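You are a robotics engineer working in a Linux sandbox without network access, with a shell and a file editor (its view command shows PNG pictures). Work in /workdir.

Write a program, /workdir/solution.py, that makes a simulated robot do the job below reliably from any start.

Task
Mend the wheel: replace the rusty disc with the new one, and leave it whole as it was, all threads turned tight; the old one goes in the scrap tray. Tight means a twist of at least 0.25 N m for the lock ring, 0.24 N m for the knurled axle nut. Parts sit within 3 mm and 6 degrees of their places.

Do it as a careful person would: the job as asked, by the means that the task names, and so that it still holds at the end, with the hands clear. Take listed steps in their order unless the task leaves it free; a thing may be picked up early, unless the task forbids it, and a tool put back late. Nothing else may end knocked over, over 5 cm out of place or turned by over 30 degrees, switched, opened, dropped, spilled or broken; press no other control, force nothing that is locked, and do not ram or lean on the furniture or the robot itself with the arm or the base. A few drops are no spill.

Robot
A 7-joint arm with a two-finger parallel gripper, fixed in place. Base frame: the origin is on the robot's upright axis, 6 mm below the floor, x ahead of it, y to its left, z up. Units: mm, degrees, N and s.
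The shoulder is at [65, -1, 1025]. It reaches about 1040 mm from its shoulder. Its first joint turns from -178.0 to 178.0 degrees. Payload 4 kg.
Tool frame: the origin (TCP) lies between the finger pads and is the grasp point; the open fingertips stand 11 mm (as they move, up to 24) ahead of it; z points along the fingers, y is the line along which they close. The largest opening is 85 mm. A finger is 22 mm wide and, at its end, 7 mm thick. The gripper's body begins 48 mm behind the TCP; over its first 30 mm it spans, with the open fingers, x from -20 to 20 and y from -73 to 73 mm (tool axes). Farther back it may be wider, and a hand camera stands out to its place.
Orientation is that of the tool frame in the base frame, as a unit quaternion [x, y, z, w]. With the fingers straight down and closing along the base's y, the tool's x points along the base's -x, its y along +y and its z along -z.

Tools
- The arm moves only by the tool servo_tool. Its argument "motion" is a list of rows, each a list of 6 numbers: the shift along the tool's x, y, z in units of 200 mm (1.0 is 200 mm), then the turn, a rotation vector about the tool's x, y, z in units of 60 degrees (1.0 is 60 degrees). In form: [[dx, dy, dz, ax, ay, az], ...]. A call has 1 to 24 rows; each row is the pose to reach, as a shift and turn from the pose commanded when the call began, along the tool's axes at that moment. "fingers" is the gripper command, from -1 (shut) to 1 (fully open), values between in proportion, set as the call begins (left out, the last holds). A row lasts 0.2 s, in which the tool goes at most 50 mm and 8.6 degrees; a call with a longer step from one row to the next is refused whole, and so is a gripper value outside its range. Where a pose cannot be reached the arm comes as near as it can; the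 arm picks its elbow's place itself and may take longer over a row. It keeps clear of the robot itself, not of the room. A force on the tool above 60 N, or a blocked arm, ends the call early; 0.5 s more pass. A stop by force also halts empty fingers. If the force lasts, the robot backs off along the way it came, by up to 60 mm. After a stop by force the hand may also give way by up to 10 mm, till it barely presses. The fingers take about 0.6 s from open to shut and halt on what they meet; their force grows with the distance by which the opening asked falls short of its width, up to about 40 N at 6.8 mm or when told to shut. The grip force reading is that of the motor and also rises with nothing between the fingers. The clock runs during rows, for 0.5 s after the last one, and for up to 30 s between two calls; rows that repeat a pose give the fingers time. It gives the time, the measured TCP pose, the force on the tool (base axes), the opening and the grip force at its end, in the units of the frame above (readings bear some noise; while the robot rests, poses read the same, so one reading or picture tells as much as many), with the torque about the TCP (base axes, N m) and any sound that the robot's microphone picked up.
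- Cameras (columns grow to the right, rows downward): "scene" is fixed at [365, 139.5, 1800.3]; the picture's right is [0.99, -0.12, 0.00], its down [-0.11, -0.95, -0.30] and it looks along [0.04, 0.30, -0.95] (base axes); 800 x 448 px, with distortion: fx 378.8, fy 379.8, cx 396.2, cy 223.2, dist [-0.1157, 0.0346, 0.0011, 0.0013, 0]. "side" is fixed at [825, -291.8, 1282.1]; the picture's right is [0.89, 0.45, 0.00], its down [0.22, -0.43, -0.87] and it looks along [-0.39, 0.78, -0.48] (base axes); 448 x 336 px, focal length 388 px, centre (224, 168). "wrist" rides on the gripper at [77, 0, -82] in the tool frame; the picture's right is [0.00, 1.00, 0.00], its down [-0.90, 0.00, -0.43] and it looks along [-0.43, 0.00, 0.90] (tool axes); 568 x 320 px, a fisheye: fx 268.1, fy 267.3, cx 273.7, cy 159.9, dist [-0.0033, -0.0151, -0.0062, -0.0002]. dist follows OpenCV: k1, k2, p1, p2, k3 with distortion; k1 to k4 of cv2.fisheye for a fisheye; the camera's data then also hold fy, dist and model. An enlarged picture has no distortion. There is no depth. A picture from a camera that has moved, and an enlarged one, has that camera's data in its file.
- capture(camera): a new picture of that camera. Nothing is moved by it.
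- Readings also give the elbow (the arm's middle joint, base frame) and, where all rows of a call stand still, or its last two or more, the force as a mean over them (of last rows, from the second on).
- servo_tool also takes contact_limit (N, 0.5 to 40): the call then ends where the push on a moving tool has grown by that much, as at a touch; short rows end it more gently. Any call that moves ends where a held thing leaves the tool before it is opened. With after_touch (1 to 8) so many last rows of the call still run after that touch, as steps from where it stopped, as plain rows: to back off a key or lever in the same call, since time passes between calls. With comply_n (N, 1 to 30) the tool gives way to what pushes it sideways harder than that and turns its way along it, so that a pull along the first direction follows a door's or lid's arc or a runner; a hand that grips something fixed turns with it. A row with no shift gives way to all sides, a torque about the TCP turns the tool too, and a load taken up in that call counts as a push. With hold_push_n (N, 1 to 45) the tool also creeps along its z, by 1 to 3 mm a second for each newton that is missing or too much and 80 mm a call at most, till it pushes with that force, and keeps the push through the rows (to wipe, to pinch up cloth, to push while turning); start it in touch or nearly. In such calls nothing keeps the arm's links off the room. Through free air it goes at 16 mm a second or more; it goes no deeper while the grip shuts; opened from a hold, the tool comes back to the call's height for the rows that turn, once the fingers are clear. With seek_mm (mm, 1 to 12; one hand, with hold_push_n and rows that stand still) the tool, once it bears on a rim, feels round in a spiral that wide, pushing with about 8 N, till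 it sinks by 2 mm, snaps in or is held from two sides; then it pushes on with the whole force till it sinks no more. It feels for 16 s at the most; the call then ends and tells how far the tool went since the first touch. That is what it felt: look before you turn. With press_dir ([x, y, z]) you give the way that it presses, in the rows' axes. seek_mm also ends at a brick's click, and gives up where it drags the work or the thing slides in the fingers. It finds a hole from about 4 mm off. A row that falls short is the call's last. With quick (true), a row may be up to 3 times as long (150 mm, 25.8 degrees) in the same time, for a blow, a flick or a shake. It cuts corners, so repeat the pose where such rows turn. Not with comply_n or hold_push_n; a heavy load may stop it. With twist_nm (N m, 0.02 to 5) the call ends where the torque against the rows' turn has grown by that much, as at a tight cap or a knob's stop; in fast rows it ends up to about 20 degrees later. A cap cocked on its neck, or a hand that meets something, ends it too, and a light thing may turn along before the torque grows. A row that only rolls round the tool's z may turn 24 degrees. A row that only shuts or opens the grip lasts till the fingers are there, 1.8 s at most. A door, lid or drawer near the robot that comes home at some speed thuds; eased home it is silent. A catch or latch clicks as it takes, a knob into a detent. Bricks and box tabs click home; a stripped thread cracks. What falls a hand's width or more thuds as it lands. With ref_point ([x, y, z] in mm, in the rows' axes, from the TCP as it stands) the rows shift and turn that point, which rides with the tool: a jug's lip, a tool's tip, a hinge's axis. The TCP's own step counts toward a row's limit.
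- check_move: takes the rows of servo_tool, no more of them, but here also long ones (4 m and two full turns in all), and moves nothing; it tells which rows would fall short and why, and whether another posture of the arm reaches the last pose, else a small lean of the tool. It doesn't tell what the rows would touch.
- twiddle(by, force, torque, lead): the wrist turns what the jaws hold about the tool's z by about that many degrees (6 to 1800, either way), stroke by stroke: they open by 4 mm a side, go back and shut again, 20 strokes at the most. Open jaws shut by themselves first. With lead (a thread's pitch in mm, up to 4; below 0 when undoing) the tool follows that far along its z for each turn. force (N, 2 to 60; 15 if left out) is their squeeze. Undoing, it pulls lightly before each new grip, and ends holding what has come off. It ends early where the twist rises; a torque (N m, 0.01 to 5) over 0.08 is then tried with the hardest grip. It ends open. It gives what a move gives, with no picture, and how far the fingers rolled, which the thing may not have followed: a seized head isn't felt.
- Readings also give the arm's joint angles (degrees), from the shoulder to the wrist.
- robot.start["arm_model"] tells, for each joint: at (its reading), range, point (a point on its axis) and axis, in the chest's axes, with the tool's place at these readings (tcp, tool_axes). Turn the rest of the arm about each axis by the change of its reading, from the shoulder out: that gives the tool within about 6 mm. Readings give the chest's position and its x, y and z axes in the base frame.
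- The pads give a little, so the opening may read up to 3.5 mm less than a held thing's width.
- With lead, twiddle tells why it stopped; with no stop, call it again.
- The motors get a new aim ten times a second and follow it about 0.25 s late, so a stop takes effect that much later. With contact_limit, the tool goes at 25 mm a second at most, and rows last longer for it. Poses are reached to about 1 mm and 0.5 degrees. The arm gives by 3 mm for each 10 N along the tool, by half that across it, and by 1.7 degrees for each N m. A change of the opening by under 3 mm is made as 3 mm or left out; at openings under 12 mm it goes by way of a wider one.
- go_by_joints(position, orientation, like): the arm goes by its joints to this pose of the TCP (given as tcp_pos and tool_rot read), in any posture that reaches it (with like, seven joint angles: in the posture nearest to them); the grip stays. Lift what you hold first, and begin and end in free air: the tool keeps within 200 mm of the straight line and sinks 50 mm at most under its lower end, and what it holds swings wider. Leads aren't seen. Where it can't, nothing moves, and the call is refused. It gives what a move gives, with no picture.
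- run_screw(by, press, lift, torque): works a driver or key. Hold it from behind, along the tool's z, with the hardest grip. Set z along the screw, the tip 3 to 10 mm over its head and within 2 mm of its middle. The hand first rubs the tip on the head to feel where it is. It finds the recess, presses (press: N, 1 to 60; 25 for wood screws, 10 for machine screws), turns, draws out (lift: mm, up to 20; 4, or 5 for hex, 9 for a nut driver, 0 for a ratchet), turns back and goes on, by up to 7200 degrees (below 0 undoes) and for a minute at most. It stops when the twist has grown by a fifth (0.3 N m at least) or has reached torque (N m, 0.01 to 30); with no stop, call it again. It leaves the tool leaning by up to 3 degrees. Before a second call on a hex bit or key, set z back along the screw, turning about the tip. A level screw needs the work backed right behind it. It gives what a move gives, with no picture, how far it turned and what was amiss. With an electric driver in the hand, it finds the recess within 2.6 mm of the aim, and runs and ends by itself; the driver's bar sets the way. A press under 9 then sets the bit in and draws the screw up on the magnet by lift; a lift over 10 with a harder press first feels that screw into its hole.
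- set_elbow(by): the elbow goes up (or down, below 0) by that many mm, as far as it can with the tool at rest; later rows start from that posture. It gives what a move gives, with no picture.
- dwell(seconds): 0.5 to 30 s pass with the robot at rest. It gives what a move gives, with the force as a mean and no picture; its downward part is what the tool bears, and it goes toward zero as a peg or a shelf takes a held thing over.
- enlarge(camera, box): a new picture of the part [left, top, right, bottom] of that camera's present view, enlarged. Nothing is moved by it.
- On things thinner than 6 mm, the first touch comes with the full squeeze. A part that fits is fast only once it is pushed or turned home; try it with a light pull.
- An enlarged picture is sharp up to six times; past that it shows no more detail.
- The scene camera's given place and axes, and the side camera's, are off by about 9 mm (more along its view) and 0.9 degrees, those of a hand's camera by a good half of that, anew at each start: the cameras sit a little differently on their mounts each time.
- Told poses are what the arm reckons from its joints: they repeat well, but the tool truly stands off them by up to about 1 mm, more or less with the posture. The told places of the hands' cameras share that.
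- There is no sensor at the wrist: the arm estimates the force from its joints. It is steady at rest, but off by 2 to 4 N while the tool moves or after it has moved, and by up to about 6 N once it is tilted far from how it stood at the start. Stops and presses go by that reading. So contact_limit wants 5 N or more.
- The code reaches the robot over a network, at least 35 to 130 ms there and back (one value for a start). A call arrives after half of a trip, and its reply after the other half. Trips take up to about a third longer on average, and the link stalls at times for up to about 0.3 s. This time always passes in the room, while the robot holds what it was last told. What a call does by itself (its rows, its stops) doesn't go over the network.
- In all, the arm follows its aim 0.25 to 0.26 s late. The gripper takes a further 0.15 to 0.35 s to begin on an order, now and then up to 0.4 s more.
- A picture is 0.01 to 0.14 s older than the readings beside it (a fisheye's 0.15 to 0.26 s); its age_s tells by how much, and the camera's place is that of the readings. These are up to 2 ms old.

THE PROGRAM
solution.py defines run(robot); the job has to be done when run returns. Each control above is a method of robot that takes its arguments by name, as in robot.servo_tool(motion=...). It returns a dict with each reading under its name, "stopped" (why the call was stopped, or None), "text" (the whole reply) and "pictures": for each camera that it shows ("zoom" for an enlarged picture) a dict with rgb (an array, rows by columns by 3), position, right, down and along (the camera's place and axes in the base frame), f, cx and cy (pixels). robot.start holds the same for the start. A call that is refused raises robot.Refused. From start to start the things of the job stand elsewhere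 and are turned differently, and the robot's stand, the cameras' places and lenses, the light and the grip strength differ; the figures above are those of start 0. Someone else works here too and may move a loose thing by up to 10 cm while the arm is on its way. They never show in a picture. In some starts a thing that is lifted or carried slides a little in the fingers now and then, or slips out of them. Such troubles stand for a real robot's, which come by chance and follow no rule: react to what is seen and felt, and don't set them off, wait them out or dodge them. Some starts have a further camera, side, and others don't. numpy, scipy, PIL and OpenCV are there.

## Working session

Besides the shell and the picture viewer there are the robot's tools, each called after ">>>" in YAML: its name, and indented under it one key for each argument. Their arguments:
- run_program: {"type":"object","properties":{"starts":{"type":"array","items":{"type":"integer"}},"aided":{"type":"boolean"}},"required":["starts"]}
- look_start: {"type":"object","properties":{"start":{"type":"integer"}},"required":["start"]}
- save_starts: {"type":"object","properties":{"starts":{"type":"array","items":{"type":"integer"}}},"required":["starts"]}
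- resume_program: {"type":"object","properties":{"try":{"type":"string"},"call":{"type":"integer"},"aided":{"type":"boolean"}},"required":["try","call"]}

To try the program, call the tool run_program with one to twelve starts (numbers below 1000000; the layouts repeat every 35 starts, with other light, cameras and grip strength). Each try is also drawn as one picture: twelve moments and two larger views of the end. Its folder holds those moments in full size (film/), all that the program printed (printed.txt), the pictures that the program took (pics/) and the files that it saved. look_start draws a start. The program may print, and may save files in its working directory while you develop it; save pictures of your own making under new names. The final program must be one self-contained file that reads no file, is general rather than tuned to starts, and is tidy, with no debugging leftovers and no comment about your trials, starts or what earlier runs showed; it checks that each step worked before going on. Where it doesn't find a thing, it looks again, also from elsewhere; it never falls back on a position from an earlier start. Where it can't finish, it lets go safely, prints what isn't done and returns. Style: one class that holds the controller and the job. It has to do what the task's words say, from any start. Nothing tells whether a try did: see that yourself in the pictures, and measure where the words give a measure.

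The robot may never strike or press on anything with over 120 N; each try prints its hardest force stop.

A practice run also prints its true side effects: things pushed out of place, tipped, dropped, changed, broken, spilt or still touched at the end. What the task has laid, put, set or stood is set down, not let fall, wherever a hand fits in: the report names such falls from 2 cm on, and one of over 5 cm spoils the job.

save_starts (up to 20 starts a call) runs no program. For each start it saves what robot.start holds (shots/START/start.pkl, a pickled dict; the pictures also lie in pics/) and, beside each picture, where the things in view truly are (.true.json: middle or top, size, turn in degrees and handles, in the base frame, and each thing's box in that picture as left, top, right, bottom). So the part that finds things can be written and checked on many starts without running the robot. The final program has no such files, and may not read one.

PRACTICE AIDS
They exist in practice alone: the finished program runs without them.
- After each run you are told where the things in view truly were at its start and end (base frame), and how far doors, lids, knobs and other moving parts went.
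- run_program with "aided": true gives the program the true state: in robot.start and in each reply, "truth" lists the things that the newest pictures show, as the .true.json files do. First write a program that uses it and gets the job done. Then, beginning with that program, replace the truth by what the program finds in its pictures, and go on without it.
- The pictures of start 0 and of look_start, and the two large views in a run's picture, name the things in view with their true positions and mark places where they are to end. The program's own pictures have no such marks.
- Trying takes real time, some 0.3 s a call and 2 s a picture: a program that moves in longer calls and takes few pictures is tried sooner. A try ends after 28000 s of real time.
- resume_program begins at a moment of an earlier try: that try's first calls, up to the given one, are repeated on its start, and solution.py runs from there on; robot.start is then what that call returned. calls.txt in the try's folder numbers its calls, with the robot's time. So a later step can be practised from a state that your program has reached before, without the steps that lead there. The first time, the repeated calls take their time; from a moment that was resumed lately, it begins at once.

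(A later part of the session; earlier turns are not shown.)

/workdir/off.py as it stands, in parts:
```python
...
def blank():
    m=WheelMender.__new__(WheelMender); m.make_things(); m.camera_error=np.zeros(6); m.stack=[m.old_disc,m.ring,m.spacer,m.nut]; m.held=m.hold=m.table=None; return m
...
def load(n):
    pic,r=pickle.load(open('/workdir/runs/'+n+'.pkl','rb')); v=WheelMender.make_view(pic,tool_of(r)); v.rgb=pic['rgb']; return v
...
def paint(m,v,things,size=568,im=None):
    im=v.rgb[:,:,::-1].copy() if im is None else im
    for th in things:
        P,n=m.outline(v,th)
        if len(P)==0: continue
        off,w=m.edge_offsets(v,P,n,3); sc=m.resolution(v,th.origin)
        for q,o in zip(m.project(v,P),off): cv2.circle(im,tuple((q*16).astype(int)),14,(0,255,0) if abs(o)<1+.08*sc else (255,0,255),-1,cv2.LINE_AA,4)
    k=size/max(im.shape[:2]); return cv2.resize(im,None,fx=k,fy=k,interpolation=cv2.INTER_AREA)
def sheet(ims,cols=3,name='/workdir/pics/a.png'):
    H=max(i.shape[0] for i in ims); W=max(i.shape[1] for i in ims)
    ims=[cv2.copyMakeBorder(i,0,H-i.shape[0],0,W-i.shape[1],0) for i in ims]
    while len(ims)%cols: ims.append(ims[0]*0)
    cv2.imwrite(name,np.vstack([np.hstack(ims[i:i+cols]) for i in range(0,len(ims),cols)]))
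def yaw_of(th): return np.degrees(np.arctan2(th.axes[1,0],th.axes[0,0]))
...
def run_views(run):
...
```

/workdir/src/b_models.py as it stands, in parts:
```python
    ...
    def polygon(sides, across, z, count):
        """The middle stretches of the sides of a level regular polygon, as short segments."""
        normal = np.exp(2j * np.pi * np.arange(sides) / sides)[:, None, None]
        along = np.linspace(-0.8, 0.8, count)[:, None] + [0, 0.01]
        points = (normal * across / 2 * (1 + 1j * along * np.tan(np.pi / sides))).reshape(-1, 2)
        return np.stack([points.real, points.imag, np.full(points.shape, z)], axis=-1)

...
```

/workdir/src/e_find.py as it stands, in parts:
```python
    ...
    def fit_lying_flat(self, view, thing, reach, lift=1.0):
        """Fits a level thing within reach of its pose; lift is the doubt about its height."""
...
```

>>> run_program:
  starts: [0,27,18,6]
  aided: true

```text
start 0: the program ran to its end; ended at 352 s after 209 calls; force stops 0; side effects: disc old was dropped, not set down; picture: runs/016_start0/film.png
truly, at the start (base frame, mm): rear scooter wheel middle [436.0, 535.0, 818.0], turned -58.0 degrees; new disc middle [261.0, 804.0, 752.0], turned 123.0 degrees; axle spacer middle [436.0, 535.0, 851.0], turned -58.0 degrees; lock ring middle [436.0, 535.0, 832.0], turned 171.0 degrees; knurled axle nut middle [436.0, 535.0, 870.0], turned 46.0 degrees; rusty disc middle [436.0, 535.0, 819.0], turned -58.0 degrees; scrap tray top [640.0, 230.0, 750.0], turned -67.0 degrees
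truly, at the end (base frame, mm): rear scooter wheel middle [436.0, 535.0, 818.0], turned -58.0 degrees; new disc middle [261.0, 804.0, 752.0], turned 123.0 degrees; axle spacer middle [466.0, 319.0, 758.0], turned 14.0 degrees; lock ring middle [221.0, 569.0, 752.0], turned -131.0 degrees; knurled axle nut middle [251.0, 644.0, 753.0], turned 104.0 degrees; rusty disc middle [467.0, 387.0, 803.0], turned -88.0 degrees; scrap tray top [640.0, 230.0, 750.0], turned -67.0 degrees; scrap tray middle [640.0, 230.0, 760.0], turned -67.0 degrees
343s [437.1, 535.3, 850.3] y54.8 tilt [-0.1 -0.1] j7 -11.2 F [0.1, -0.1, -3.5] Tz -0.03 g 49.7 39.5 {'contact_limit': 14}
  #200 344s [437.0, 535.0, 931.3] y54.8 tilt [-0.  -0.2] j7 -8.9 F [-0.7, 0.2, -3.4] Tz -0.03 g 49.7 39.6 
  #201 346s [472.9, 353.6, 925.4] y11.2 tilt [-0.2  0.1] j7 -39.4 F [0.2, -0.3, -1.5] Tz 0.0 g 25.9 2.5 
      | heard: thud
      | stopped in row 7: the held thing left the tool; the commanded pose is now the measured one
Trying again: the rusty disc slipped out of the fingers.
  #202 347s [473.3, 353.5, 925.7] y11.3 tilt [-0.1  0.1] j7 -39.4 F [0.0, 0.0, -1.2] Tz -0.05 g 40.0 0.0 {'fingers': -0.06}
Traceback (most recent call last):
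  File "solution.py", line 1081, in run
    m.mend(); print('DONE')
    ~~~~~~^^
  File "solution.py", line 1042, in mend
    self.insist(self.transfer, self.old_disc, self.scrap)
    ~~~~~~~~~~~^^^^^^^^^^^^^^^^^^^^^^^^^^^^^^^^^^^^^^^^^^
  File "solution.py", line 1016, in insist
    return step(*arguments)
  File "solution.py", line 1025, in transfer
    raise RuntimeError("lost")
RuntimeError: lost
FAILED lost
  #203 picture 49 scene
  #204 picture 50 wrist
  #206 picture 51 scene
  #207 picture 52 wrist
  #209 352s [473.3, 353.5, 925.6] y11.3 tilt [-0.1  0.1] j7 -39.4 F [-0.1, -0.2, -1.1] Tz -0.03 g 54.0 0.0 {'fingers': 0.27}
cpu 24.604280526 cal [ 1.18 -2.4  -6.66 -0.22  0.59 -0.07]
{'name': 'rear scooter wheel', 'centre': [436.0, 535.0, 818.0], 'size': [312.0, 312.0, 143.0], 'yaw': -58.0, 'tilt': 0, 'foot_top_z': [746.0, 889.0]}
{'name': 'new disc', 'centre': [261.0, 804.0, 752.0], 'size': [135.0, 135.0, 12.0], 'yaw': 123.0, 'tilt': 0, 'foot_top_z': [746.0, 758.0]}
{'name': 'axle spacer', 'centre': [466.0, 319.0, 758.0], 'size': [29.0, 29.0, 24.0], 'yaw': 14.0, 'tilt': 0, 'foot_top_z': [746.0, 770.0]}
{'name': 'lock ring', 'centre': [221.0, 569.0, 752.0], 'size': [41.0, 41.0, 12.0], 'yaw': -131.0, 'tilt': 0, 'foot_top_z': [746.0, 758.0]}
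{'name': 'knurled axle nut', 'centre': [251.0, 644.0, 753.0], 'size': [31.0, 31.0, 13.0], 'yaw': 104.0, 'tilt': 0, 'foot_top_z': [746.0, 759.0]}
{'name': 'rusty disc', 'centre': [467.0, 387.0, 803.0], 'size': [135.0, 135.0, 12.0], 'yaw': -88.0, 'tilt': 24, 'foot_top_z': [765.0, 841.0]}
{'name': 'scrap tray', 'centre': [640.0, 230.0, 760.0], 'size': [190.0, 190.0, 28.0], 'yaw': -67.0, 'tilt': 0, 'foot_top_z': [746.0, 774.0]}
{'name': 'leaflet', 'centre': [734.0, 718.0, 879.0], 'size': [420.0, 193.0, 265.0], 'yaw': -41.0, 'tilt': 0, 'foot_top_z': [746.0, 1012.0]}

start 27: the program ran to its end; ended at 341 s after 216 calls; force stops 0; side effects: disc old is still touched; picture: runs/016_start27/film.png
truly, at the start (base frame, mm): rear scooter wheel middle [525.0, 467.0, 807.0], turned -57.0 degrees; new disc middle [230.0, 670.0, 741.0], turned 92.0 degrees; axle spacer middle [525.0, 467.0, 840.0], turned -57.0 degrees; lock ring middle [525.0, 467.0, 820.0], turned -57.0 degrees; knurled axle nut middle [525.0, 467.0, 859.0], turned 159.0 degrees; rusty disc middle [525.0, 467.0, 808.0], turned -57.0 degrees; scrap tray top [657.0, 132.0, 739.0], turned -35.0 degrees; scrap tray middle [657.0, 132.0, 749.0], turned -35.0 degrees
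truly, at the end (base frame, mm): rear scooter wheel middle [525.0, 467.0, 807.0], turned -57.0 degrees; new disc middle [230.0, 670.0, 741.0], turned 92.0 degrees; axle spacer middle [315.0, 518.0, 747.0], turned -98.0 degrees; lock ring middle [499.0, 252.0, 741.0], turned 30.0 degrees; knurled axle nut middle [350.0, 593.0, 742.0], turned -115.0 degrees; rusty disc middle [516.0, 96.0, 882.0], turned -147.0 degrees; scrap tray top [657.0, 132.0, 739.0], turned -35.0 degrees; scrap tray middle [657.0, 132.0, 749.0], turned -35.0 degrees
33s [516.5, 95.3, 905.3] y-41.8 tilt [-0.2  0.2] j7 -55.9 F [1.0, 1.5, -2.7] Tz -0.14 g 49.7 43.3 
  #204 picture 50 zoom
Trying again: the scrap tray is not where it was.
  #205 335s [515.7, 96.1, 906.0] y-41.8 tilt [ 0.1 -0.5] j7 -56.8 F [0.6, 0.7, -3.1] Tz -0.1 g 49.7 43.0 
  #207 picture 51 zoom
Trying again: the scrap tray is not where it was.
  #208 337s [515.8, 95.6, 906.3] y-41.8 tilt [ 0.4 -0. ] j7 -56.3 F [0.0, 0.4, -2.3] Tz -0.07 g 49.7 42.7 
  #210 picture 52 zoom
Traceback (most recent call last):
  File "solution.py", line 1081, in run
    m.mend(); print('DONE')
    ~~~~~~^^
  File "solution.py", line 1042, in mend
    self.insist(self.transfer, self.old_disc, self.scrap)
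    ~~~~~~~~~~~^^^^^^^^^^^^^^^^^^^^^^^^^^^^^^^^^^^^^^^^^^
  File "solution.py", line 1016, in insist
    return step(*arguments)
  File "solution.py", line 1028, in transfer
    place(part)
    ~~~~~^^^^^^
  File "solution.py", line 864, in scrap
    self.look_again(tray)
    ~~~~~~~~~~~~~~~^^^^^^
  File "solution.py", line 816, in look_again
    raise self.Mishap(f"the {thing.name} is not where it was")
<run_path>.WheelMender.Mishap: the scrap tray is not where it was
FAILED the scrap tray is not where it was
  #211 picture 53 scene
  #212 picture 54 wrist
  #214 picture 55 scene
  #215 picture 56 wrist
cpu 25.738085373 cal [-0.03 -0.61  3.4   0.07 -0.19  0.1 ]
{'name': 'rear scooter wheel', 'centre': [525.0, 467.0, 807.0], 'size': [312.0, 312.0, 143.0], 'yaw': -57.0, 'tilt': 0, 'foot_top_z': [735.0, 878.0]}
{'name': 'new disc', 'centre': [230.0, 670.0, 741.0], 'size': [135.0, 135.0, 12.0], 'yaw': 92.0, 'tilt': 0, 'foot_top_z': [735.0, 747.0]}
{'name': 'axle spacer', 'centre': [315.0, 518.0, 747.0], 'size': [29.0, 29.0, 24.0], 'yaw': -98.0, 'tilt': 0, 'foot_top_z': [735.0, 759.0]}
{'name': 'lock ring', 'centre': [499.0, 252.0, 741.0], 'size': [41.0, 41.0, 12.0], 'yaw': 30.0, 'tilt': 0, 'foot_top_z': [735.0, 747.0]}
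{'name': 'knurled axle nut', 'centre': [350.0, 593.0, 742.0], 'size': [31.0, 31.0, 13.0], 'yaw': -115.0, 'tilt': 0, 'foot_top_z': [735.0, 748.0]}
{'name': 'rusty disc', 'centre': [516.0, 96.0, 882.0], 'size': [135.0, 135.0, 12.0], 'yaw': -147.0, 'tilt': 0, 'foot_top_z': [875.0, 889.0]}
{'name': 'scrap tray', 'centre': [657.0, 132.0, 749.0], 'size': [190.0, 190.0, 28.0], 'yaw': -35.0, 'tilt': 0, 'foot_top_z': [735.0, 763.0]}
{'name': 'leaflet', 'centre': [858.0, 597.0, 868.0], 'size': [420.0, 193.0, 265.0], 'yaw': -53.0, 'tilt': 0, 'foot_top_z': [735.0, 1000.0]}

start 18: the program ran to its end; ended at 319 s after 200 calls; force stops 0; side effects: disc old is still touched; picture: runs/016_start18/film.png
truly, at the start (base frame, mm): rear scooter wheel middle [471.0, 301.0, 807.0], turned -85.0 degrees; new disc middle [266.0, 646.0, 742.0], turned -25.0 degrees; axle spacer middle [471.0, 301.0, 841.0], turned -85.0 degrees; lock ring middle [471.0, 301.0, 821.0], turned 109.0 degrees; knurled axle nut middle [471.0, 301.0, 862.0], turned 161.0 degrees; rusty disc middle [471.0, 301.0, 809.0], turned -86.0 degrees; scrap tray top [665.0, -11.0, 740.0], turned -52.0 degrees; scrap tray middle [665.0, -11.0, 750.0], turned -52.0 degrees
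truly, at the end (base frame, mm): rear scooter wheel middle [471.0, 301.0, 807.0], turned -85.0 degrees; new disc middle [266.0, 646.0, 742.0], turned -25.0 degrees; axle spacer middle [346.0, 477.0, 748.0], turned -16.0 degrees; lock ring middle [660.0, 202.0, 742.0], turned 123.0 degrees; knurled axle nut middle [472.0, 516.0, 742.0], turned -121.0 degrees; rusty disc middle [521.0, -15.0, 883.0], turned -178.0 degrees; scrap tray top [665.0, -11.0, 740.0], turned -52.0 degrees; scrap tray middle [665.0, -11.0, 750.0], turned -52.0 degrees
1.1, -15.2, 906.7] y-55.8 tilt [-0.1 -0.5] j7 -57.6 F [0.0, -0.6, -3.3] Tz 0.0 g 50.2 39.8 
  #188 picture 46 zoom
Trying again: the scrap tray is not where it was.
  #189 311s [520.3, -14.7, 905.9] y-55.7 tilt [-0.1 -0.2] j7 -57.4 F [0.7, -1.3, -2.9] Tz 0.14 g 50.2 40.2 
  #191 picture 47 zoom
Trying again: the scrap tray is not where it was.
  #192 314s [521.4, -14.1, 907.3] y-55.2 tilt [-0.1  0.3] j7 -56.5 F [0.8, -1.1, -3.2] Tz -0.14 g 50.2 39.8 
  #194 picture 48 zoom
Traceback (most recent call last):
  File "solution.py", line 1081, in run
    m.mend(); print('DONE')
    ~~~~~~^^
  File "solution.py", line 1042, in mend
    self.insist(self.transfer, self.old_disc, self.scrap)
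    ~~~~~~~~~~~^^^^^^^^^^^^^^^^^^^^^^^^^^^^^^^^^^^^^^^^^^
  File "solution.py", line 1016, in insist
    return step(*arguments)
  File "solution.py", line 1028, in transfer
    place(part)
    ~~~~~^^^^^^
  File "solution.py", line 864, in scrap
    self.look_again(tray)
    ~~~~~~~~~~~~~~~^^^^^^
  File "solution.py", line 816, in look_again
    raise self.Mishap(f"the {thing.name} is not where it was")
<run_path>.WheelMender.Mishap: the scrap tray is not where it was
FAILED the scrap tray is not where it was
  #195 picture 49 scene
  #196 picture 50 wrist
  #198 picture 51 scene
  #199 picture 52 wrist
cpu 25.283332793 cal [-6.75 -3.12  0.34 -0.18  0.28 -0.3 ]
{'name': 'rear scooter wheel', 'centre': [471.0, 301.0, 807.0], 'size': [312.0, 312.0, 143.0], 'yaw': -85.0, 'tilt': 0, 'foot_top_z': [736.0, 879.0]}
{'name': 'new disc', 'centre': [266.0, 646.0, 742.0], 'size': [135.0, 135.0, 12.0], 'yaw': -25.0, 'tilt': 0, 'foot_top_z': [736.0, 748.0]}
{'name': 'axle spacer', 'centre': [346.0, 477.0, 748.0], 'size': [29.0, 29.0, 24.0], 'yaw': -16.0, 'tilt': 0, 'foot_top_z': [736.0, 760.0]}
{'name': 'lock ring', 'centre': [660.0, 202.0, 742.0], 'size': [41.0, 41.0, 12.0], 'yaw': 123.0, 'tilt': 0, 'foot_top_z': [736.0, 748.0]}
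{'name': 'knurled axle nut', 'centre': [472.0, 516.0, 742.0], 'size': [31.0, 31.0, 13.0], 'yaw': -121.0, 'tilt': 0, 'foot_top_z': [736.0, 749.0]}
{'name': 'rusty disc', 'centre': [521.0, -15.0, 883.0], 'size': [135.0, 135.0, 12.0], 'yaw': -178.0, 'tilt': 0, 'foot_top_z': [876.0, 890.0]}
{'name': 'scrap tray', 'centre': [665.0, -11.0, 750.0], 'size': [190.0, 190.0, 28.0], 'yaw': -52.0, 'tilt': 0, 'foot_top_z': [736.0, 764.0]}
{'name': 'leaflet', 'centre': [731.0, 535.0, 868.0], 'size': [420.0, 193.0, 265.0], 'yaw': -66.0, 'tilt': 0, 'foot_top_z': [736.0, 1001.0]}

start 6: the program ran to its end; ended at 658 s after 408 calls; force stops 0; side effects: none; picture: runs/016_start6/film.png
truly, at the start (base frame, mm): rear scooter wheel middle [359.0, -468.0, 816.0], turned -125.0 degrees; new disc middle [683.0, -250.0, 751.0], turned 35.0 degrees; axle spacer middle [359.0, -468.0, 850.0], turned -125.0 degrees; lock ring middle [359.0, -468.0, 830.0], turned -125.0 degrees; knurled axle nut middle [359.0, -468.0, 871.0], turned -152.0 degrees; rusty disc middle [359.0, -468.0, 818.0], turned -125.0 degrees; scrap tray top [146.0, -749.0, 749.0], turned -100.0 degrees
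truly, at the end (base frame, mm): rear scooter wheel middle [359.0, -468.0, 816.0], turned -125.0 degrees; new disc middle [359.0, -468.0, 818.0], turned -66.0 degrees; axle spacer middle [359.0, -468.0, 850.0], turned -123.0 degrees; lock ring middle [359.0, -468.0, 830.0], turned -51.0 degrees; knurled axle nut middle [359.0, -468.0, 868.0], turned -116.0 degrees; rusty disc middle [146.0, -749.0, 755.0], turned -152.0 degrees; scrap tray top [146.0, -749.0, 749.0], turned -100.0 degrees; leaflet middle [531.0, -732.0, 877.0], turned -136.0 degrees; scrap tray middle [146.0, -749.0, 759.0], turned -100.0 degrees
.2] Tz 0.14 g 45.6 0.1 
  #397 picture 94 zoom
  #398 picture 95 zoom
== level axle nut 118.5 0.87 [ 359.25 -467.6   744.78] 173.8 -89.6
  #399 641s [359.4, -467.7, 889.2] y107.4 tilt [0. 0.] j7 126.3 F [-1.0, 1.7, 0.5] Tz 0.17 g 45.6 0.1 
  #400 642s [359.5, -467.7, 889.4] y107.8 tilt [0. 0.] j7 126.6 F [-2.0, 1.2, -0.2] Tz 0.14 g 31.6 45.8 {'fingers': -1.0}
  #401 648s [359.8, -467.9, 888.9] y8.8 tilt [0.2 0. ] j7 36.0 F [-0.7, -0.1, 0.2] Tz 0.27 g 31.6 45.6 {'twist_nm': 0.35}
  #402 653s [359.5, -467.7, 888.4] y-84.4 tilt [0.1 0.1] j7 -46.2 F [-0.8, 0.2, 0.7] Tz 0.16 g 30.7 46.1 {'twist_nm': 0.35}
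      | stopped in row 23: the torque grew by the amount asked; the commanded pose is now the measured one
  #403 654s [359.5, -467.8, 888.4] y-86.6 tilt [0.2 0. ] j7 -48.0 F [-0.7, 0.9, 0.7] Tz 0.19 g 30.7 45.5 {'twist_nm': 0.3}
      | stopped in row 3: the torque grew by the amount asked; the commanded pose is now the measured one
  #404 655s [359.5, -467.8, 888.4] y-86.1 tilt [0.1 0.1] j7 -47.6 F [-0.8, 0.8, 0.7] Tz 0.36 g 45.9 0.0 {'fingers': 0.08}
  #406 picture 96 zoom
  #407 picture 97 zoom
== level axle nut 117.65 0.91 [ 359.44 -467.8   744.78] 173.8 85.7
  #408 658s [360.3, -467.7, 926.1] y-86.5 tilt [ 0.1 -0.1] j7 -46.4 F [-0.5, -0.4, -0.7] Tz 0.23 g 45.9 0.1 
DONE
cpu 30.780186108 cal [-0.7  -3.45 -1.24 -0.22 -0.45  0.49]
{'name': 'rear scooter wheel', 'centre': [359.0, -468.0, 816.0], 'size': [312.0, 312.0, 143.0], 'yaw': -125.0, 'tilt': 0, 'foot_top_z': [745.0, 888.0]}
{'name': 'new disc', 'centre': [359.0, -468.0, 818.0], 'size': [135.0, 135.0, 12.0], 'yaw': -66.0, 'tilt': 0, 'foot_top_z': [812.0, 824.0]}
{'name': 'axle spacer', 'centre': [359.0, -468.0, 850.0], 'size': [29.0, 29.0, 24.0], 'yaw': -123.0, 'tilt': 0, 'foot_top_z': [838.0, 862.0]}
{'name': 'lock ring', 'centre': [359.0, -468.0, 830.0], 'size': [41.0, 41.0, 12.0], 'yaw': -51.0, 'tilt': 0, 'foot_top_z': [824.0, 836.0]}
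{'name': 'knurled axle nut', 'centre': [359.0, -468.0, 868.0], 'size': [31.0, 31.0, 13.0], 'yaw': -116.0, 'tilt': 0, 'foot_top_z': [862.0, 875.0]}
{'name': 'rusty disc', 'centre': [146.0, -749.0, 755.0], 'size': [135.0, 135.0, 12.0], 'yaw': -152.0, 'tilt': 0, 'foot_top_z': [749.0, 761.0]}
{'name': 'scrap tray', 'centre': [146.0, -749.0, 759.0], 'size': [190.0, 190.0, 28.0], 'yaw': -100.0, 'tilt': 0, 'foot_top_z': [745.0, 773.0]}
{'name': 'leaflet', 'centre': [531.0, -732.0, 877.0], 'size': [420.0, 193.0, 265.0], 'yaw': -136.0, 'tilt': 0, 'foot_top_z': [745.0, 1010.0]}
```

```bash
cd /workdir; grep -v picture runs/016_start6/printed.txt | grep -v "fingers': 0" | sed -e 's/; the commanded pose is now the measured one//' -e 's/tilt //' | cut -c1-150 | awk 'NR>18' | grep -n "" | sed -n '1,60p'; grep -h "== \(gap\|hold\|depth\|wheel\)" runs/016_start*/printed.txt
```

```text
1:  #46 81s [359.5, -467.7, 925.1] y137.8 [-0.  -0.1] j7 -170.6 F [0.8, 1.0, -0.6] Tz 0.03 g 85.2 0.2 
2:== level axle nut 120.57 0.89 [ 359.54 -467.66  744.78] 114.6 24.4
3:  #51 85s [359.9, -467.6, 913.2] y137.7 [-0.  -0.1] j7 -169.1 F [-0.3, 0.4, 1.1] Tz 0.2 g 46.5 0.1 
4:  #52 86s [359.8, -467.3, 893.2] y137.7 [-0.  -0.1] j7 -166.9 F [-1.1, 1.6, 2.4] Tz 0.44 g 46.5 0.0 {'contact_limit': 8.0}
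5:== level axle nut 120.51 0.85 [ 359.19 -467.88  744.78] 114.5 24.3
6:  #56 89s [359.1, -467.9, 892.5] y137.7 [-0.  -0.1] j7 -166.8 F [0.4, 1.4, 0.7] Tz 0.36 g 46.5 0.0 
7:  #57 90s [359.4, -467.9, 892.5] y137.7 [0.3 0.2] j7 -166.4 F [-0.4, 0.2, 0.5] Tz 0.36 g 31.9 45.3 {'fingers': -1.0}
8:  #58 96s [359.7, -468.0, 893.8] y107.7 [ 0.1 -0.1] j7 125.7 F [0.5, 0.8, -0.1] Tz 0.12 g 31.6 44.9 
9:  #60 103s [359.6, -468.3, 893.3] y137.4 [-0.1  0.1] j7 -132.2 F [-1.4, 1.4, 0.8] Tz 0.23 g 45.6 0.0 
10:== level axle nut 121.74 0.89 [ 359.09 -467.64  744.78] 114.5 -6.3
11:  #64 105s [358.7, -467.6, 893.4] y137.5 [-0.1  0.1] j7 -132.0 F [-1.1, -0.2, 0.5] Tz 0.26 g 45.6 0.0 
12:  #65 107s [358.9, -467.3, 893.6] y137.5 [-0.1  0.1] j7 -132.0 F [-0.7, -0.1, 0.0] Tz 0.26 g 31.6 46.4 {'fingers': -1.0}
13:  #66 112s [359.4, -467.4, 894.8] y107.8 [0.1 0.1] j7 130.3 F [1.3, 0.9, 2.9] Tz 0.06 g 31.6 46.2 
14:  #68 119s [359.6, -467.9, 894.7] y137.5 [-0.2 -0.2] j7 -126.3 F [-0.1, 1.2, 1.5] Tz 0.26 g 45.6 0.0 
15:== level axle nut 123.25 0.9 [ 359.22 -467.7   744.78] 114.5 -36.7
16:  #72 121s [359.4, -467.9, 894.7] y137.5 [-0.1  0. ] j7 -126.1 F [0.1, 1.3, 1.3] Tz 0.26 g 45.6 0.1 
17:  #73 122s [359.5, -467.7, 894.8] y137.5 [-0.1  0. ] j7 -126.1 F [-0.2, 1.0, 1.2] Tz 0.25 g 31.6 45.3 {'fingers': -1.0}
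18:  #74 127s [359.7, -467.8, 896.1] y107.6 [ 0.  -0.2] j7 128.4 F [-0.8, 0.3, 2.8] Tz 0.03 g 31.6 46.2 
19:  #75 129s [359.7, -467.8, 896.1] y107.6 [ 0.  -0.2] j7 128.5 F [-0.5, 0.0, -1.5] Tz 0.07 g 31.6 45.4 {'contact_limit': 8.0}
20:      | stopped in row 6: the force on the tool changed by as much as was asked
21:  #76 130s [359.7, -467.8, 896.1] y107.6 [ 0.  -0.2] j7 128.5 F [-0.9, 0.0, 1.8] Tz 0.08 g 31.6 45.7 
22:  #78 136s [360.3, -467.6, 895.7] y137.5 [-0.1  0. ] j7 -126.3 F [0.1, 0.9, 0.7] Tz 0.22 g 45.6 0.0 
23:== level axle nut 124.37 0.91 [ 359.18 -467.7   744.78] 114.5 -67.3
24:  #82 138s [359.5, -467.6, 895.3] y137.5 [-0.1 -0.1] j7 -126.2 F [0.1, 0.1, 0.1] Tz 0.22 g 45.6 0.0 
25:  #83 140s [359.5, -467.5, 895.3] y137.5 [-0.1  0. ] j7 -126.2 F [0.5, 0.9, 0.6] Tz 0.22 g 31.6 45.9 {'fingers': -1.0}
26:  #84 145s [359.6, -467.8, 896.8] y107.7 [ 0.  -0.2] j7 128.5 F [0.8, 0.5, 0.4] Tz 0.07 g 31.6 45.9 
27:  #85 147s [359.6, -467.8, 896.8] y107.5 [ 0.1 -0.2] j7 128.4 F [-0.3, 0.4, -1.4] Tz 0.05 g 31.6 45.9 {'contact_limit': 8.0}
28:      | stopped in row 6: the force on the tool changed by as much as was asked
29:  #86 148s [359.6, -467.8, 896.8] y107.5 [ 0.1 -0.2] j7 128.4 F [-0.4, 0.1, -0.1] Tz 0.06 g 31.6 45.5 
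30:  #88 155s [359.1, -468.1, 896.4] y137.8 [-0.  -0.4] j7 -125.7 F [-0.5, 0.6, -0.2] Tz 0.27 g 45.6 0.0 
31:== level axle nut 125.88 0.89 [ 359.34 -467.59  744.78] 114.6 -98.3
32:  #92 158s [359.7, -467.5, 896.6] y137.7 [-0.   0.3] j7 -126.1 F [-1.0, 0.4, 0.6] Tz 0.18 g 45.6 0.0 
33:  #93 159s [359.4, -467.7, 896.6] y137.7 [-0.1  0.1] j7 -126.0 F [-1.7, 0.0, 0.7] Tz 0.21 g 31.6 45.8 {'fingers': -1.0}
34:  #94 165s [359.0, -467.6, 898.0] y107.8 [0.1 0.1] j7 129.7 F [0.4, -0.6, -1.2] Tz 0.07 g 31.6 45.9 
35:  #95 167s [358.9, -467.7, 904.5] y107.5 [0.  0.3] j7 129.9 F [-0.5, 0.7, -2.0] Tz 0.05 g 31.6 46.0 {'contact_limit': 8.0}
36:  #96 168s [359.3, -467.2, 925.5] y107.6 [0.  0.3] j7 131.0 F [-0.7, -0.2, -0.5] Tz 0.19 g 31.6 46.0 
37:  #97 170s [484.9, -292.2, 848.6] y40.5 [-0.   0.1] j7 42.3 F [-0.4, -0.2, -0.2] Tz 0.28 g 31.6 46.1 
38:  #98 174s [484.4, -292.3, 779.3] y40.5 [0.1 0.1] j7 38.6 F [-0.4, -0.5, 1.5] Tz 0.3 g 31.6 45.5 {'contact_limit': 8.0}
39:  #99 176s [484.2, -292.4, 771.2] y40.5 [0.1 0.1] j7 38.3 F [-0.6, 0.5, 2.5] Tz 0.28 g 31.6 45.3 {'contact_limit': 8.0}
40:      | stopped in row 9: the force on the tool changed by as much as was asked
41:== gap axle nut 0.4403562414836415
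42:  #100 177s [484.3, -292.5, 772.1] y40.5 [0.1 0.1] j7 38.3 F [-0.2, 0.4, 1.7] Tz 0.25 g 31.6 45.9 
43:  #102 179s [483.6, -292.1, 817.5] y40.5 [0.2 0.2] j7 40.9 F [-0.3, 0.5, -0.3] Tz 0.11 g 85.2 0.1 {'fingers': 1.0}
44:  #105 181s [484.5, -292.3, 848.8] y40.5 [0.1 0.1] j7 42.8 F [-0.5, 1.6, -1.2] Tz 0.18 g 85.2 0.2 
45:  #106 184s [359.2, -467.4, 925.6] y-57.6 [0.2 0.3] j7 -15.3 F [0.5, 1.4, 0.4] Tz 0.24 g 85.2 0.1 
46:== level spacer 93.2 0.84 [ 359.56 -467.9   744.78] 114.5 1.1
47:  #111 188s [359.7, -467.6, 912.0] y-57.2 [0.  0.3] j7 -15.4 F [-0.2, -0.5, 2.3] Tz 0.28 g 43.7 0.1 
48:  #112 190s [359.4, -468.1, 865.5] y-57.4 [0.1 0.2] j7 -16.4 F [-0.1, 0.3, 2.2] Tz 0.21 g 43.7 0.1 {'contact_limit': 8.0}
49:== level spacer 93.49 0.9 [ 359.56 -468.04  744.78] 114.6 2.3
50:  #116 192s [359.6, -468.2, 863.9] y-57.4 [0.1 0.2] j7 -16.5 F [-0.3, 0.3, 2.6] Tz 0.26 g 43.7 0.0 
51:  #117 194s [359.8, -467.6, 864.2] y-57.5 [-0.1  0.1] j7 -16.8 F [0.1, 0.4, 1.5] Tz 0.24 g 29.4 46.0 {'fingers': -1.0}
52:  #118 196s [359.3, -468.0, 871.3] y-57.5 [-0.1  0.1] j7 -16.4 F [0.9, -0.3, -0.3] Tz 0.12 g 29.4 46.4 {'contact_limit': 14}
53:  #119 197s [360.0, -468.2, 925.6] y-57.5 [-0.   0.2] j7 -15.2 F [-0.7, 0.0, -0.4] Tz 0.35 g 29.4 45.7 
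54:  #120 200s [564.8, -402.6, 848.2] y6.2 [-0.3 -0.1] j7 27.7 F [-1.9, 0.4, 0.9] Tz 0.21 g 29.4 45.5 
55:  #121 203s [564.1, -403.0, 779.9] y6.1 [-0.3 -0.1] j7 25.5 F [0.6, 0.0, 2.1] Tz 0.33 g 29.4 45.8 {'contact_limit': 8.0}
56:  #122 206s [564.7, -403.0, 771.2] y6.1 [-0.3 -0.1] j7 25.5 F [-1.5, 0.7, 1.7] Tz 0.37 g 29.4 45.9 {'contact_limit': 8.0}
57:      | stopped in row 10: the force on the tool changed by as much as was asked
58:== gap spacer 0.4282776493644178
59:  #123 207s [564.6, -402.8, 771.7] y6.1 [-0.3 -0.1] j7 25.5 F [-0.4, 0.4, 0.6] Tz 0.36 g 29.4 45.7 
60:  #125 210s [564.7, -402.9, 816.8] y6.1 [-0.2 -0.4] j7 26.6 F [0.3, -0.3, 0.7] Tz 0.25 g 85.2 0.1 {'fingers': 1.0}
== gap axle nut 0.6530984817964054
== gap spacer -0.12972598579574424
== gap lock ring 0.12007762611722228
== gap axle nut 0.4575696783984995
== gap spacer 2.1256659143482466
== gap lock ring 0.6536038933184045
== gap axle nut 0.29486918244776916
== gap spacer 0.09921568890786148
== gap lock ring -2.275084823209454
== gap axle nut 0.4403562414836415
== gap spacer 0.4282776493644178
== gap lock ring 0.6243174730199144
== gap rusty disc -8.403956352135992
== hold before [-0.12  0.01 25.48] 0.02181691822485641
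== hold after [ 0.07  0.   25.19] 0.35037393491840496 -0.00028293113582262864
== wheel [ 358.59 -467.86  744.78] 174.2998898366722
== depth new disc 70.33191561931994 71.3126944970337
== hold before [-0.25  0.01 23.44] 0.06817917718219688
== hold after [-0.54  0.05 23.48] -0.12840947856640905 0.0017173419181571153
== wheel [ 358.96 -467.73  744.78] 173.77979876763825
== depth lock ring 83.03875634421217 79.5
== hold before [ 0.39  0.22 25.97] 0.10790406962181712
== hold after [ 0.85 -0.06 25.68] 0.17050302796513833 0.005379778830845355
== wheel [ 359.17 -467.55  744.78] 173.78066699089922
== depth spacer 93.6466114975459 90.5
== hold before [-0.03 -0.11 25.87] 0.1357401367909912
== hold after [ 0.44  0.05 25.77] 0.32038039652136263 -0.004936975675368485
== wheel [ 359.19 -467.82  744.78] 174.13540405476107
== depth axle nut 127.15578192872124 123.0
```

```bash
cd /workdir; cat > t2.py <<'E'
from off import *
ims=[]
for run,k in (('016_start27',50),('016_start18',46),('016_start0',50),('016_start0',49)):
    g=run_views(run); m=blank()
    ce,st=pickle.load(open(f'runs/{run}/state.pkl','rb')); m.camera_error=ce
    for t,(a,o) in zip(m.things,st): t.axes,t.origin=a,o
    v=g(k); print(v.file,m.tray.origin,yaw_of(m.tray))
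    if k!=49: print(m.fit_lying_flat(v,m.tray,9),m.tray.origin)
    ims.append(paint(m,v,[m.tray],568))
sheet(ims,2)
E
python3 t2.py
```

```text
/workdir/runs/016_start27/pics/236_zoom.png [655.18 138.53 736.04] 54.57261245246799
0.5540540540540541 [655.95 127.9  736.27]
/workdir/runs/016_start18/pics/218_zoom.png [666.17  -5.45 737.05] 37.56035872063307
0.56 [664.64 -10.38 736.41]
/workdir/runs/016_start0/pics/237_wrist.png [640.23 234.78 747.79] 23.190491614500104
0.6170212765957447 [639.93 235.58 748.9 ]
/workdir/runs/016_start0/pics/236_scene.png [640.23 234.78 747.79] 23.190491614500104
```

View /workdir/pics/a.png

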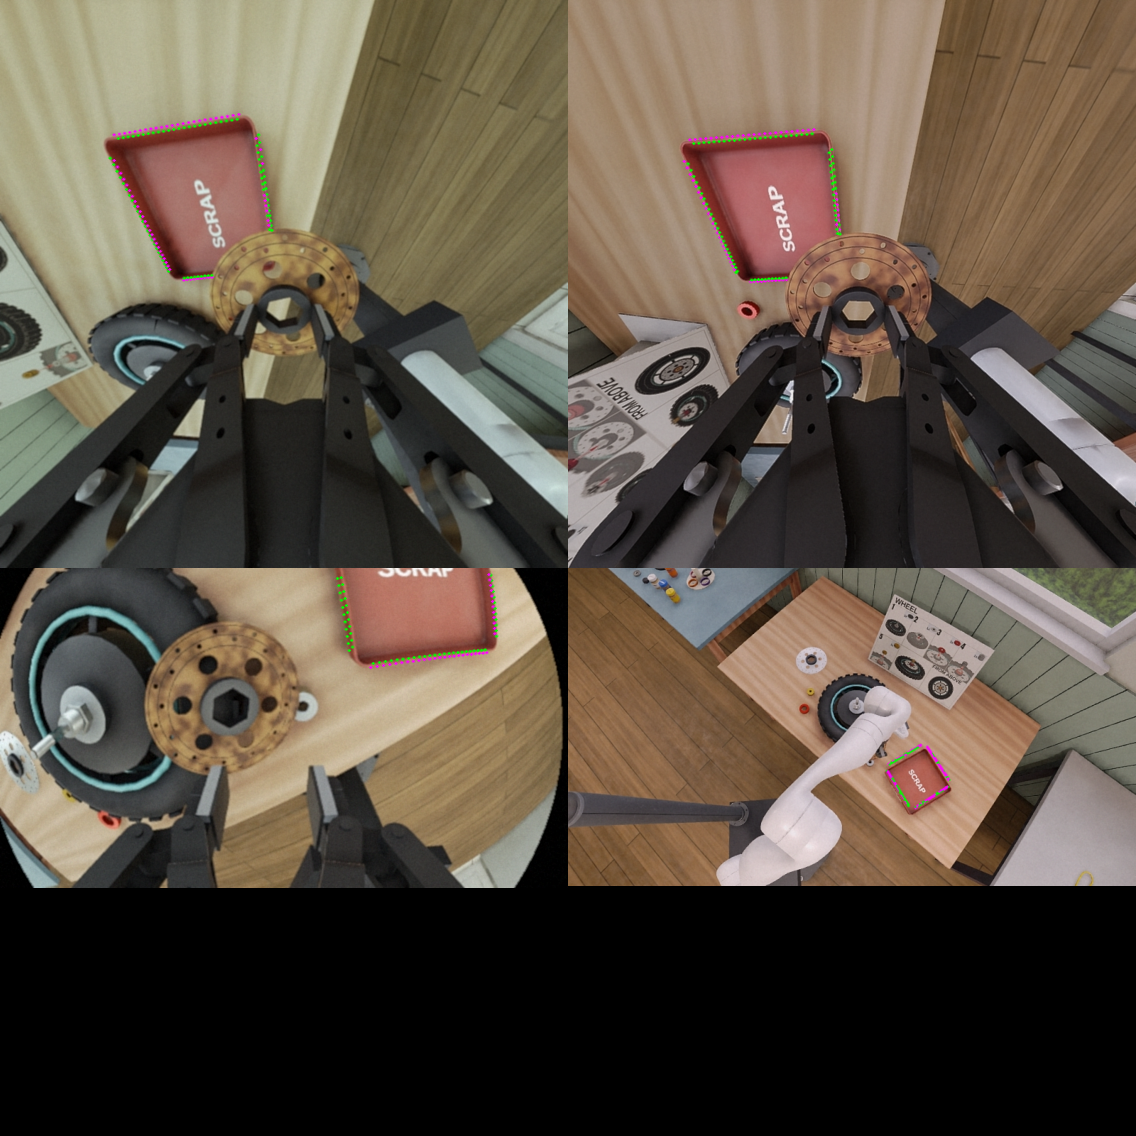

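```bash
cd /workdir; cat > t3.py <<'E'
from off import *
V=[]
for run,ks in (('016_start27',(50,54)),('016_start18',(46,50)),('016_start0',(50,)),('016_start6',None)):
    g=run_views(run)
    ce,st=pickle.load(open(f'runs/{run}/state.pkl','rb'))
    if ks is None: ks=[k for k in range(g.n) if np.hypot(*(np.array(g(k).r['tcp_pos'][:2])-st[1][1][:2]))<200]
    for k in ks: V.append((g(k),ce,st))
print(len(V))
ims=[]
for w in (182,184,185,186,187,188,190):
  for wi,h in ((5,28),(7,28),(6,26),(0,28),(0,26)):
    out=[]
    for v,ce,st in V:
        m=blank(); m.camera_error=ce
        for t,(a,o) in zip(m.things,st): t.axes,t.origin=a,o
        m.tray.origin=np.r_[m.tray.origin[:2],m.wheel.origin[2]]
        m.tray.edges=np.vstack([m.polygon(4,w,h,24)]+[m.polygon(4,w-wi,h,24)]*(wi>0))
        out.append(m.fit_lying_flat(v,m.tray,9,0.01))
    print(w,wi,h,np.array(out),np.mean(out).round(2))
v=V[-1][0]; cv2.imwrite('pics/a.png',np.hstack([cv2.resize(V[i][0].rgb[:,:,::-1],(568,int(568*V[i][0].rgb.shape[0]/V[i][0].rgb.shape[1])))[:568] for i in (-2,-1)]))
E
python3 t3.py
```

```text
7
182 5 28 [0.54 0.64 0.47 0.53 0.48 0.53 0.55] 0.54
182 7 28 [0.5  0.48 0.38 0.54 0.49 0.54 0.6 ] 0.5
182 6 26 [0.59 0.52 0.57 0.48 0.52 0.5  0.59] 0.54
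182 0 28 [0.84 0.82 0.93 0.89 0.75 0.64 0.66] 0.79
182 0 26 [0.65 0.8  0.57 0.58 0.45 0.91 0.81] 0.68
184 5 28 [0.52 0.5  0.52 0.51 0.5  0.61 0.59] 0.54
184 7 28 [0.5  0.52 0.52 0.56 0.56 0.61 0.3 ] 0.51
184 6 26 [0.55 0.45 0.48 0.62 0.51 0.51 0.67] 0.54
184 0 28 [0.95 0.98 0.99 0.98 0.74 0.86 0.97] 0.92
184 0 26 [0.92 0.73 0.89 0.5  0.45 1.   0.81] 0.76
185 5 28 [0.57 0.51 0.65 0.76 0.49 0.73 0.54] 0.61
185 7 28 [0.51 0.51 0.57 0.55 0.49 0.62 0.4 ] 0.52
185 6 26 [0.45 0.39 0.47 0.52 0.49 0.68 0.39] 0.48
185 0 28 [0.89 0.9  0.96 0.98 0.74 0.83 0.84] 0.88
185 0 26 [1.   0.53 0.96 0.53 0.72 0.97 0.59] 0.76
186 5 28 [0.5  0.59 0.63 0.56 0.61 0.76 0.54] 0.6
186 7 28 [0.48 0.5  0.57 0.49 0.57 0.64 0.47] 0.53
186 6 26 [0.42 0.36 0.46 0.51 0.56 0.64 0.56] 0.5
186 0 28 [0.73 1.   0.75 0.93 0.94 0.66 0.66] 0.81
186 0 26 [0.84 0.5  0.68 0.64 0.8  0.79 0.6 ] 0.69
187 5 28 [0.57 0.57 0.66 0.53 0.62 0.67 0.74] 0.63
187 7 28 [0.54 0.49 0.57 0.56 0.62 0.73 0.3 ] 0.54
187 6 26 [0.5  0.65 0.51 0.59 0.53 0.69 0.34] 0.54
187 0 28 [0.77 1.   0.75 0.93 1.   0.84 0.88] 0.88
187 0 26 [0.89 0.5  0.63 0.64 0.79 0.75 1.  ] 0.74
188 5 28 [0.59 0.58 0.71 0.52 0.67 0.67 0.57] 0.62
188 7 28 [0.53 0.57 0.55 0.62 0.62 0.62 0.46] 0.57
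188 6 26 [0.53 0.61 0.57 0.48 0.54 0.81 0.65] 0.6
188 0 28 [0.78 1.   0.8  0.95 0.74 0.61 0.6 ] 0.78
188 0 26 [0.42 0.   0.75 0.   0.91 0.5  0.67] 0.46
190 5 28 [0.53 0.89 0.56 0.6  0.72 0.57 0.83] 0.67
190 7 28 [0.51 0.59 0.48 0.62 0.62 0.71 0.61] 0.59
190 6 26 [0.57 0.54 0.82 0.57 0.45 0.85 0.73] 0.65
190 0 28 [0.88 1.   0.77 1.   1.   0.6  0.81] 0.87
190 0 26 [0. 0. 0. 0. 0. 0. 0.] 0.0
```

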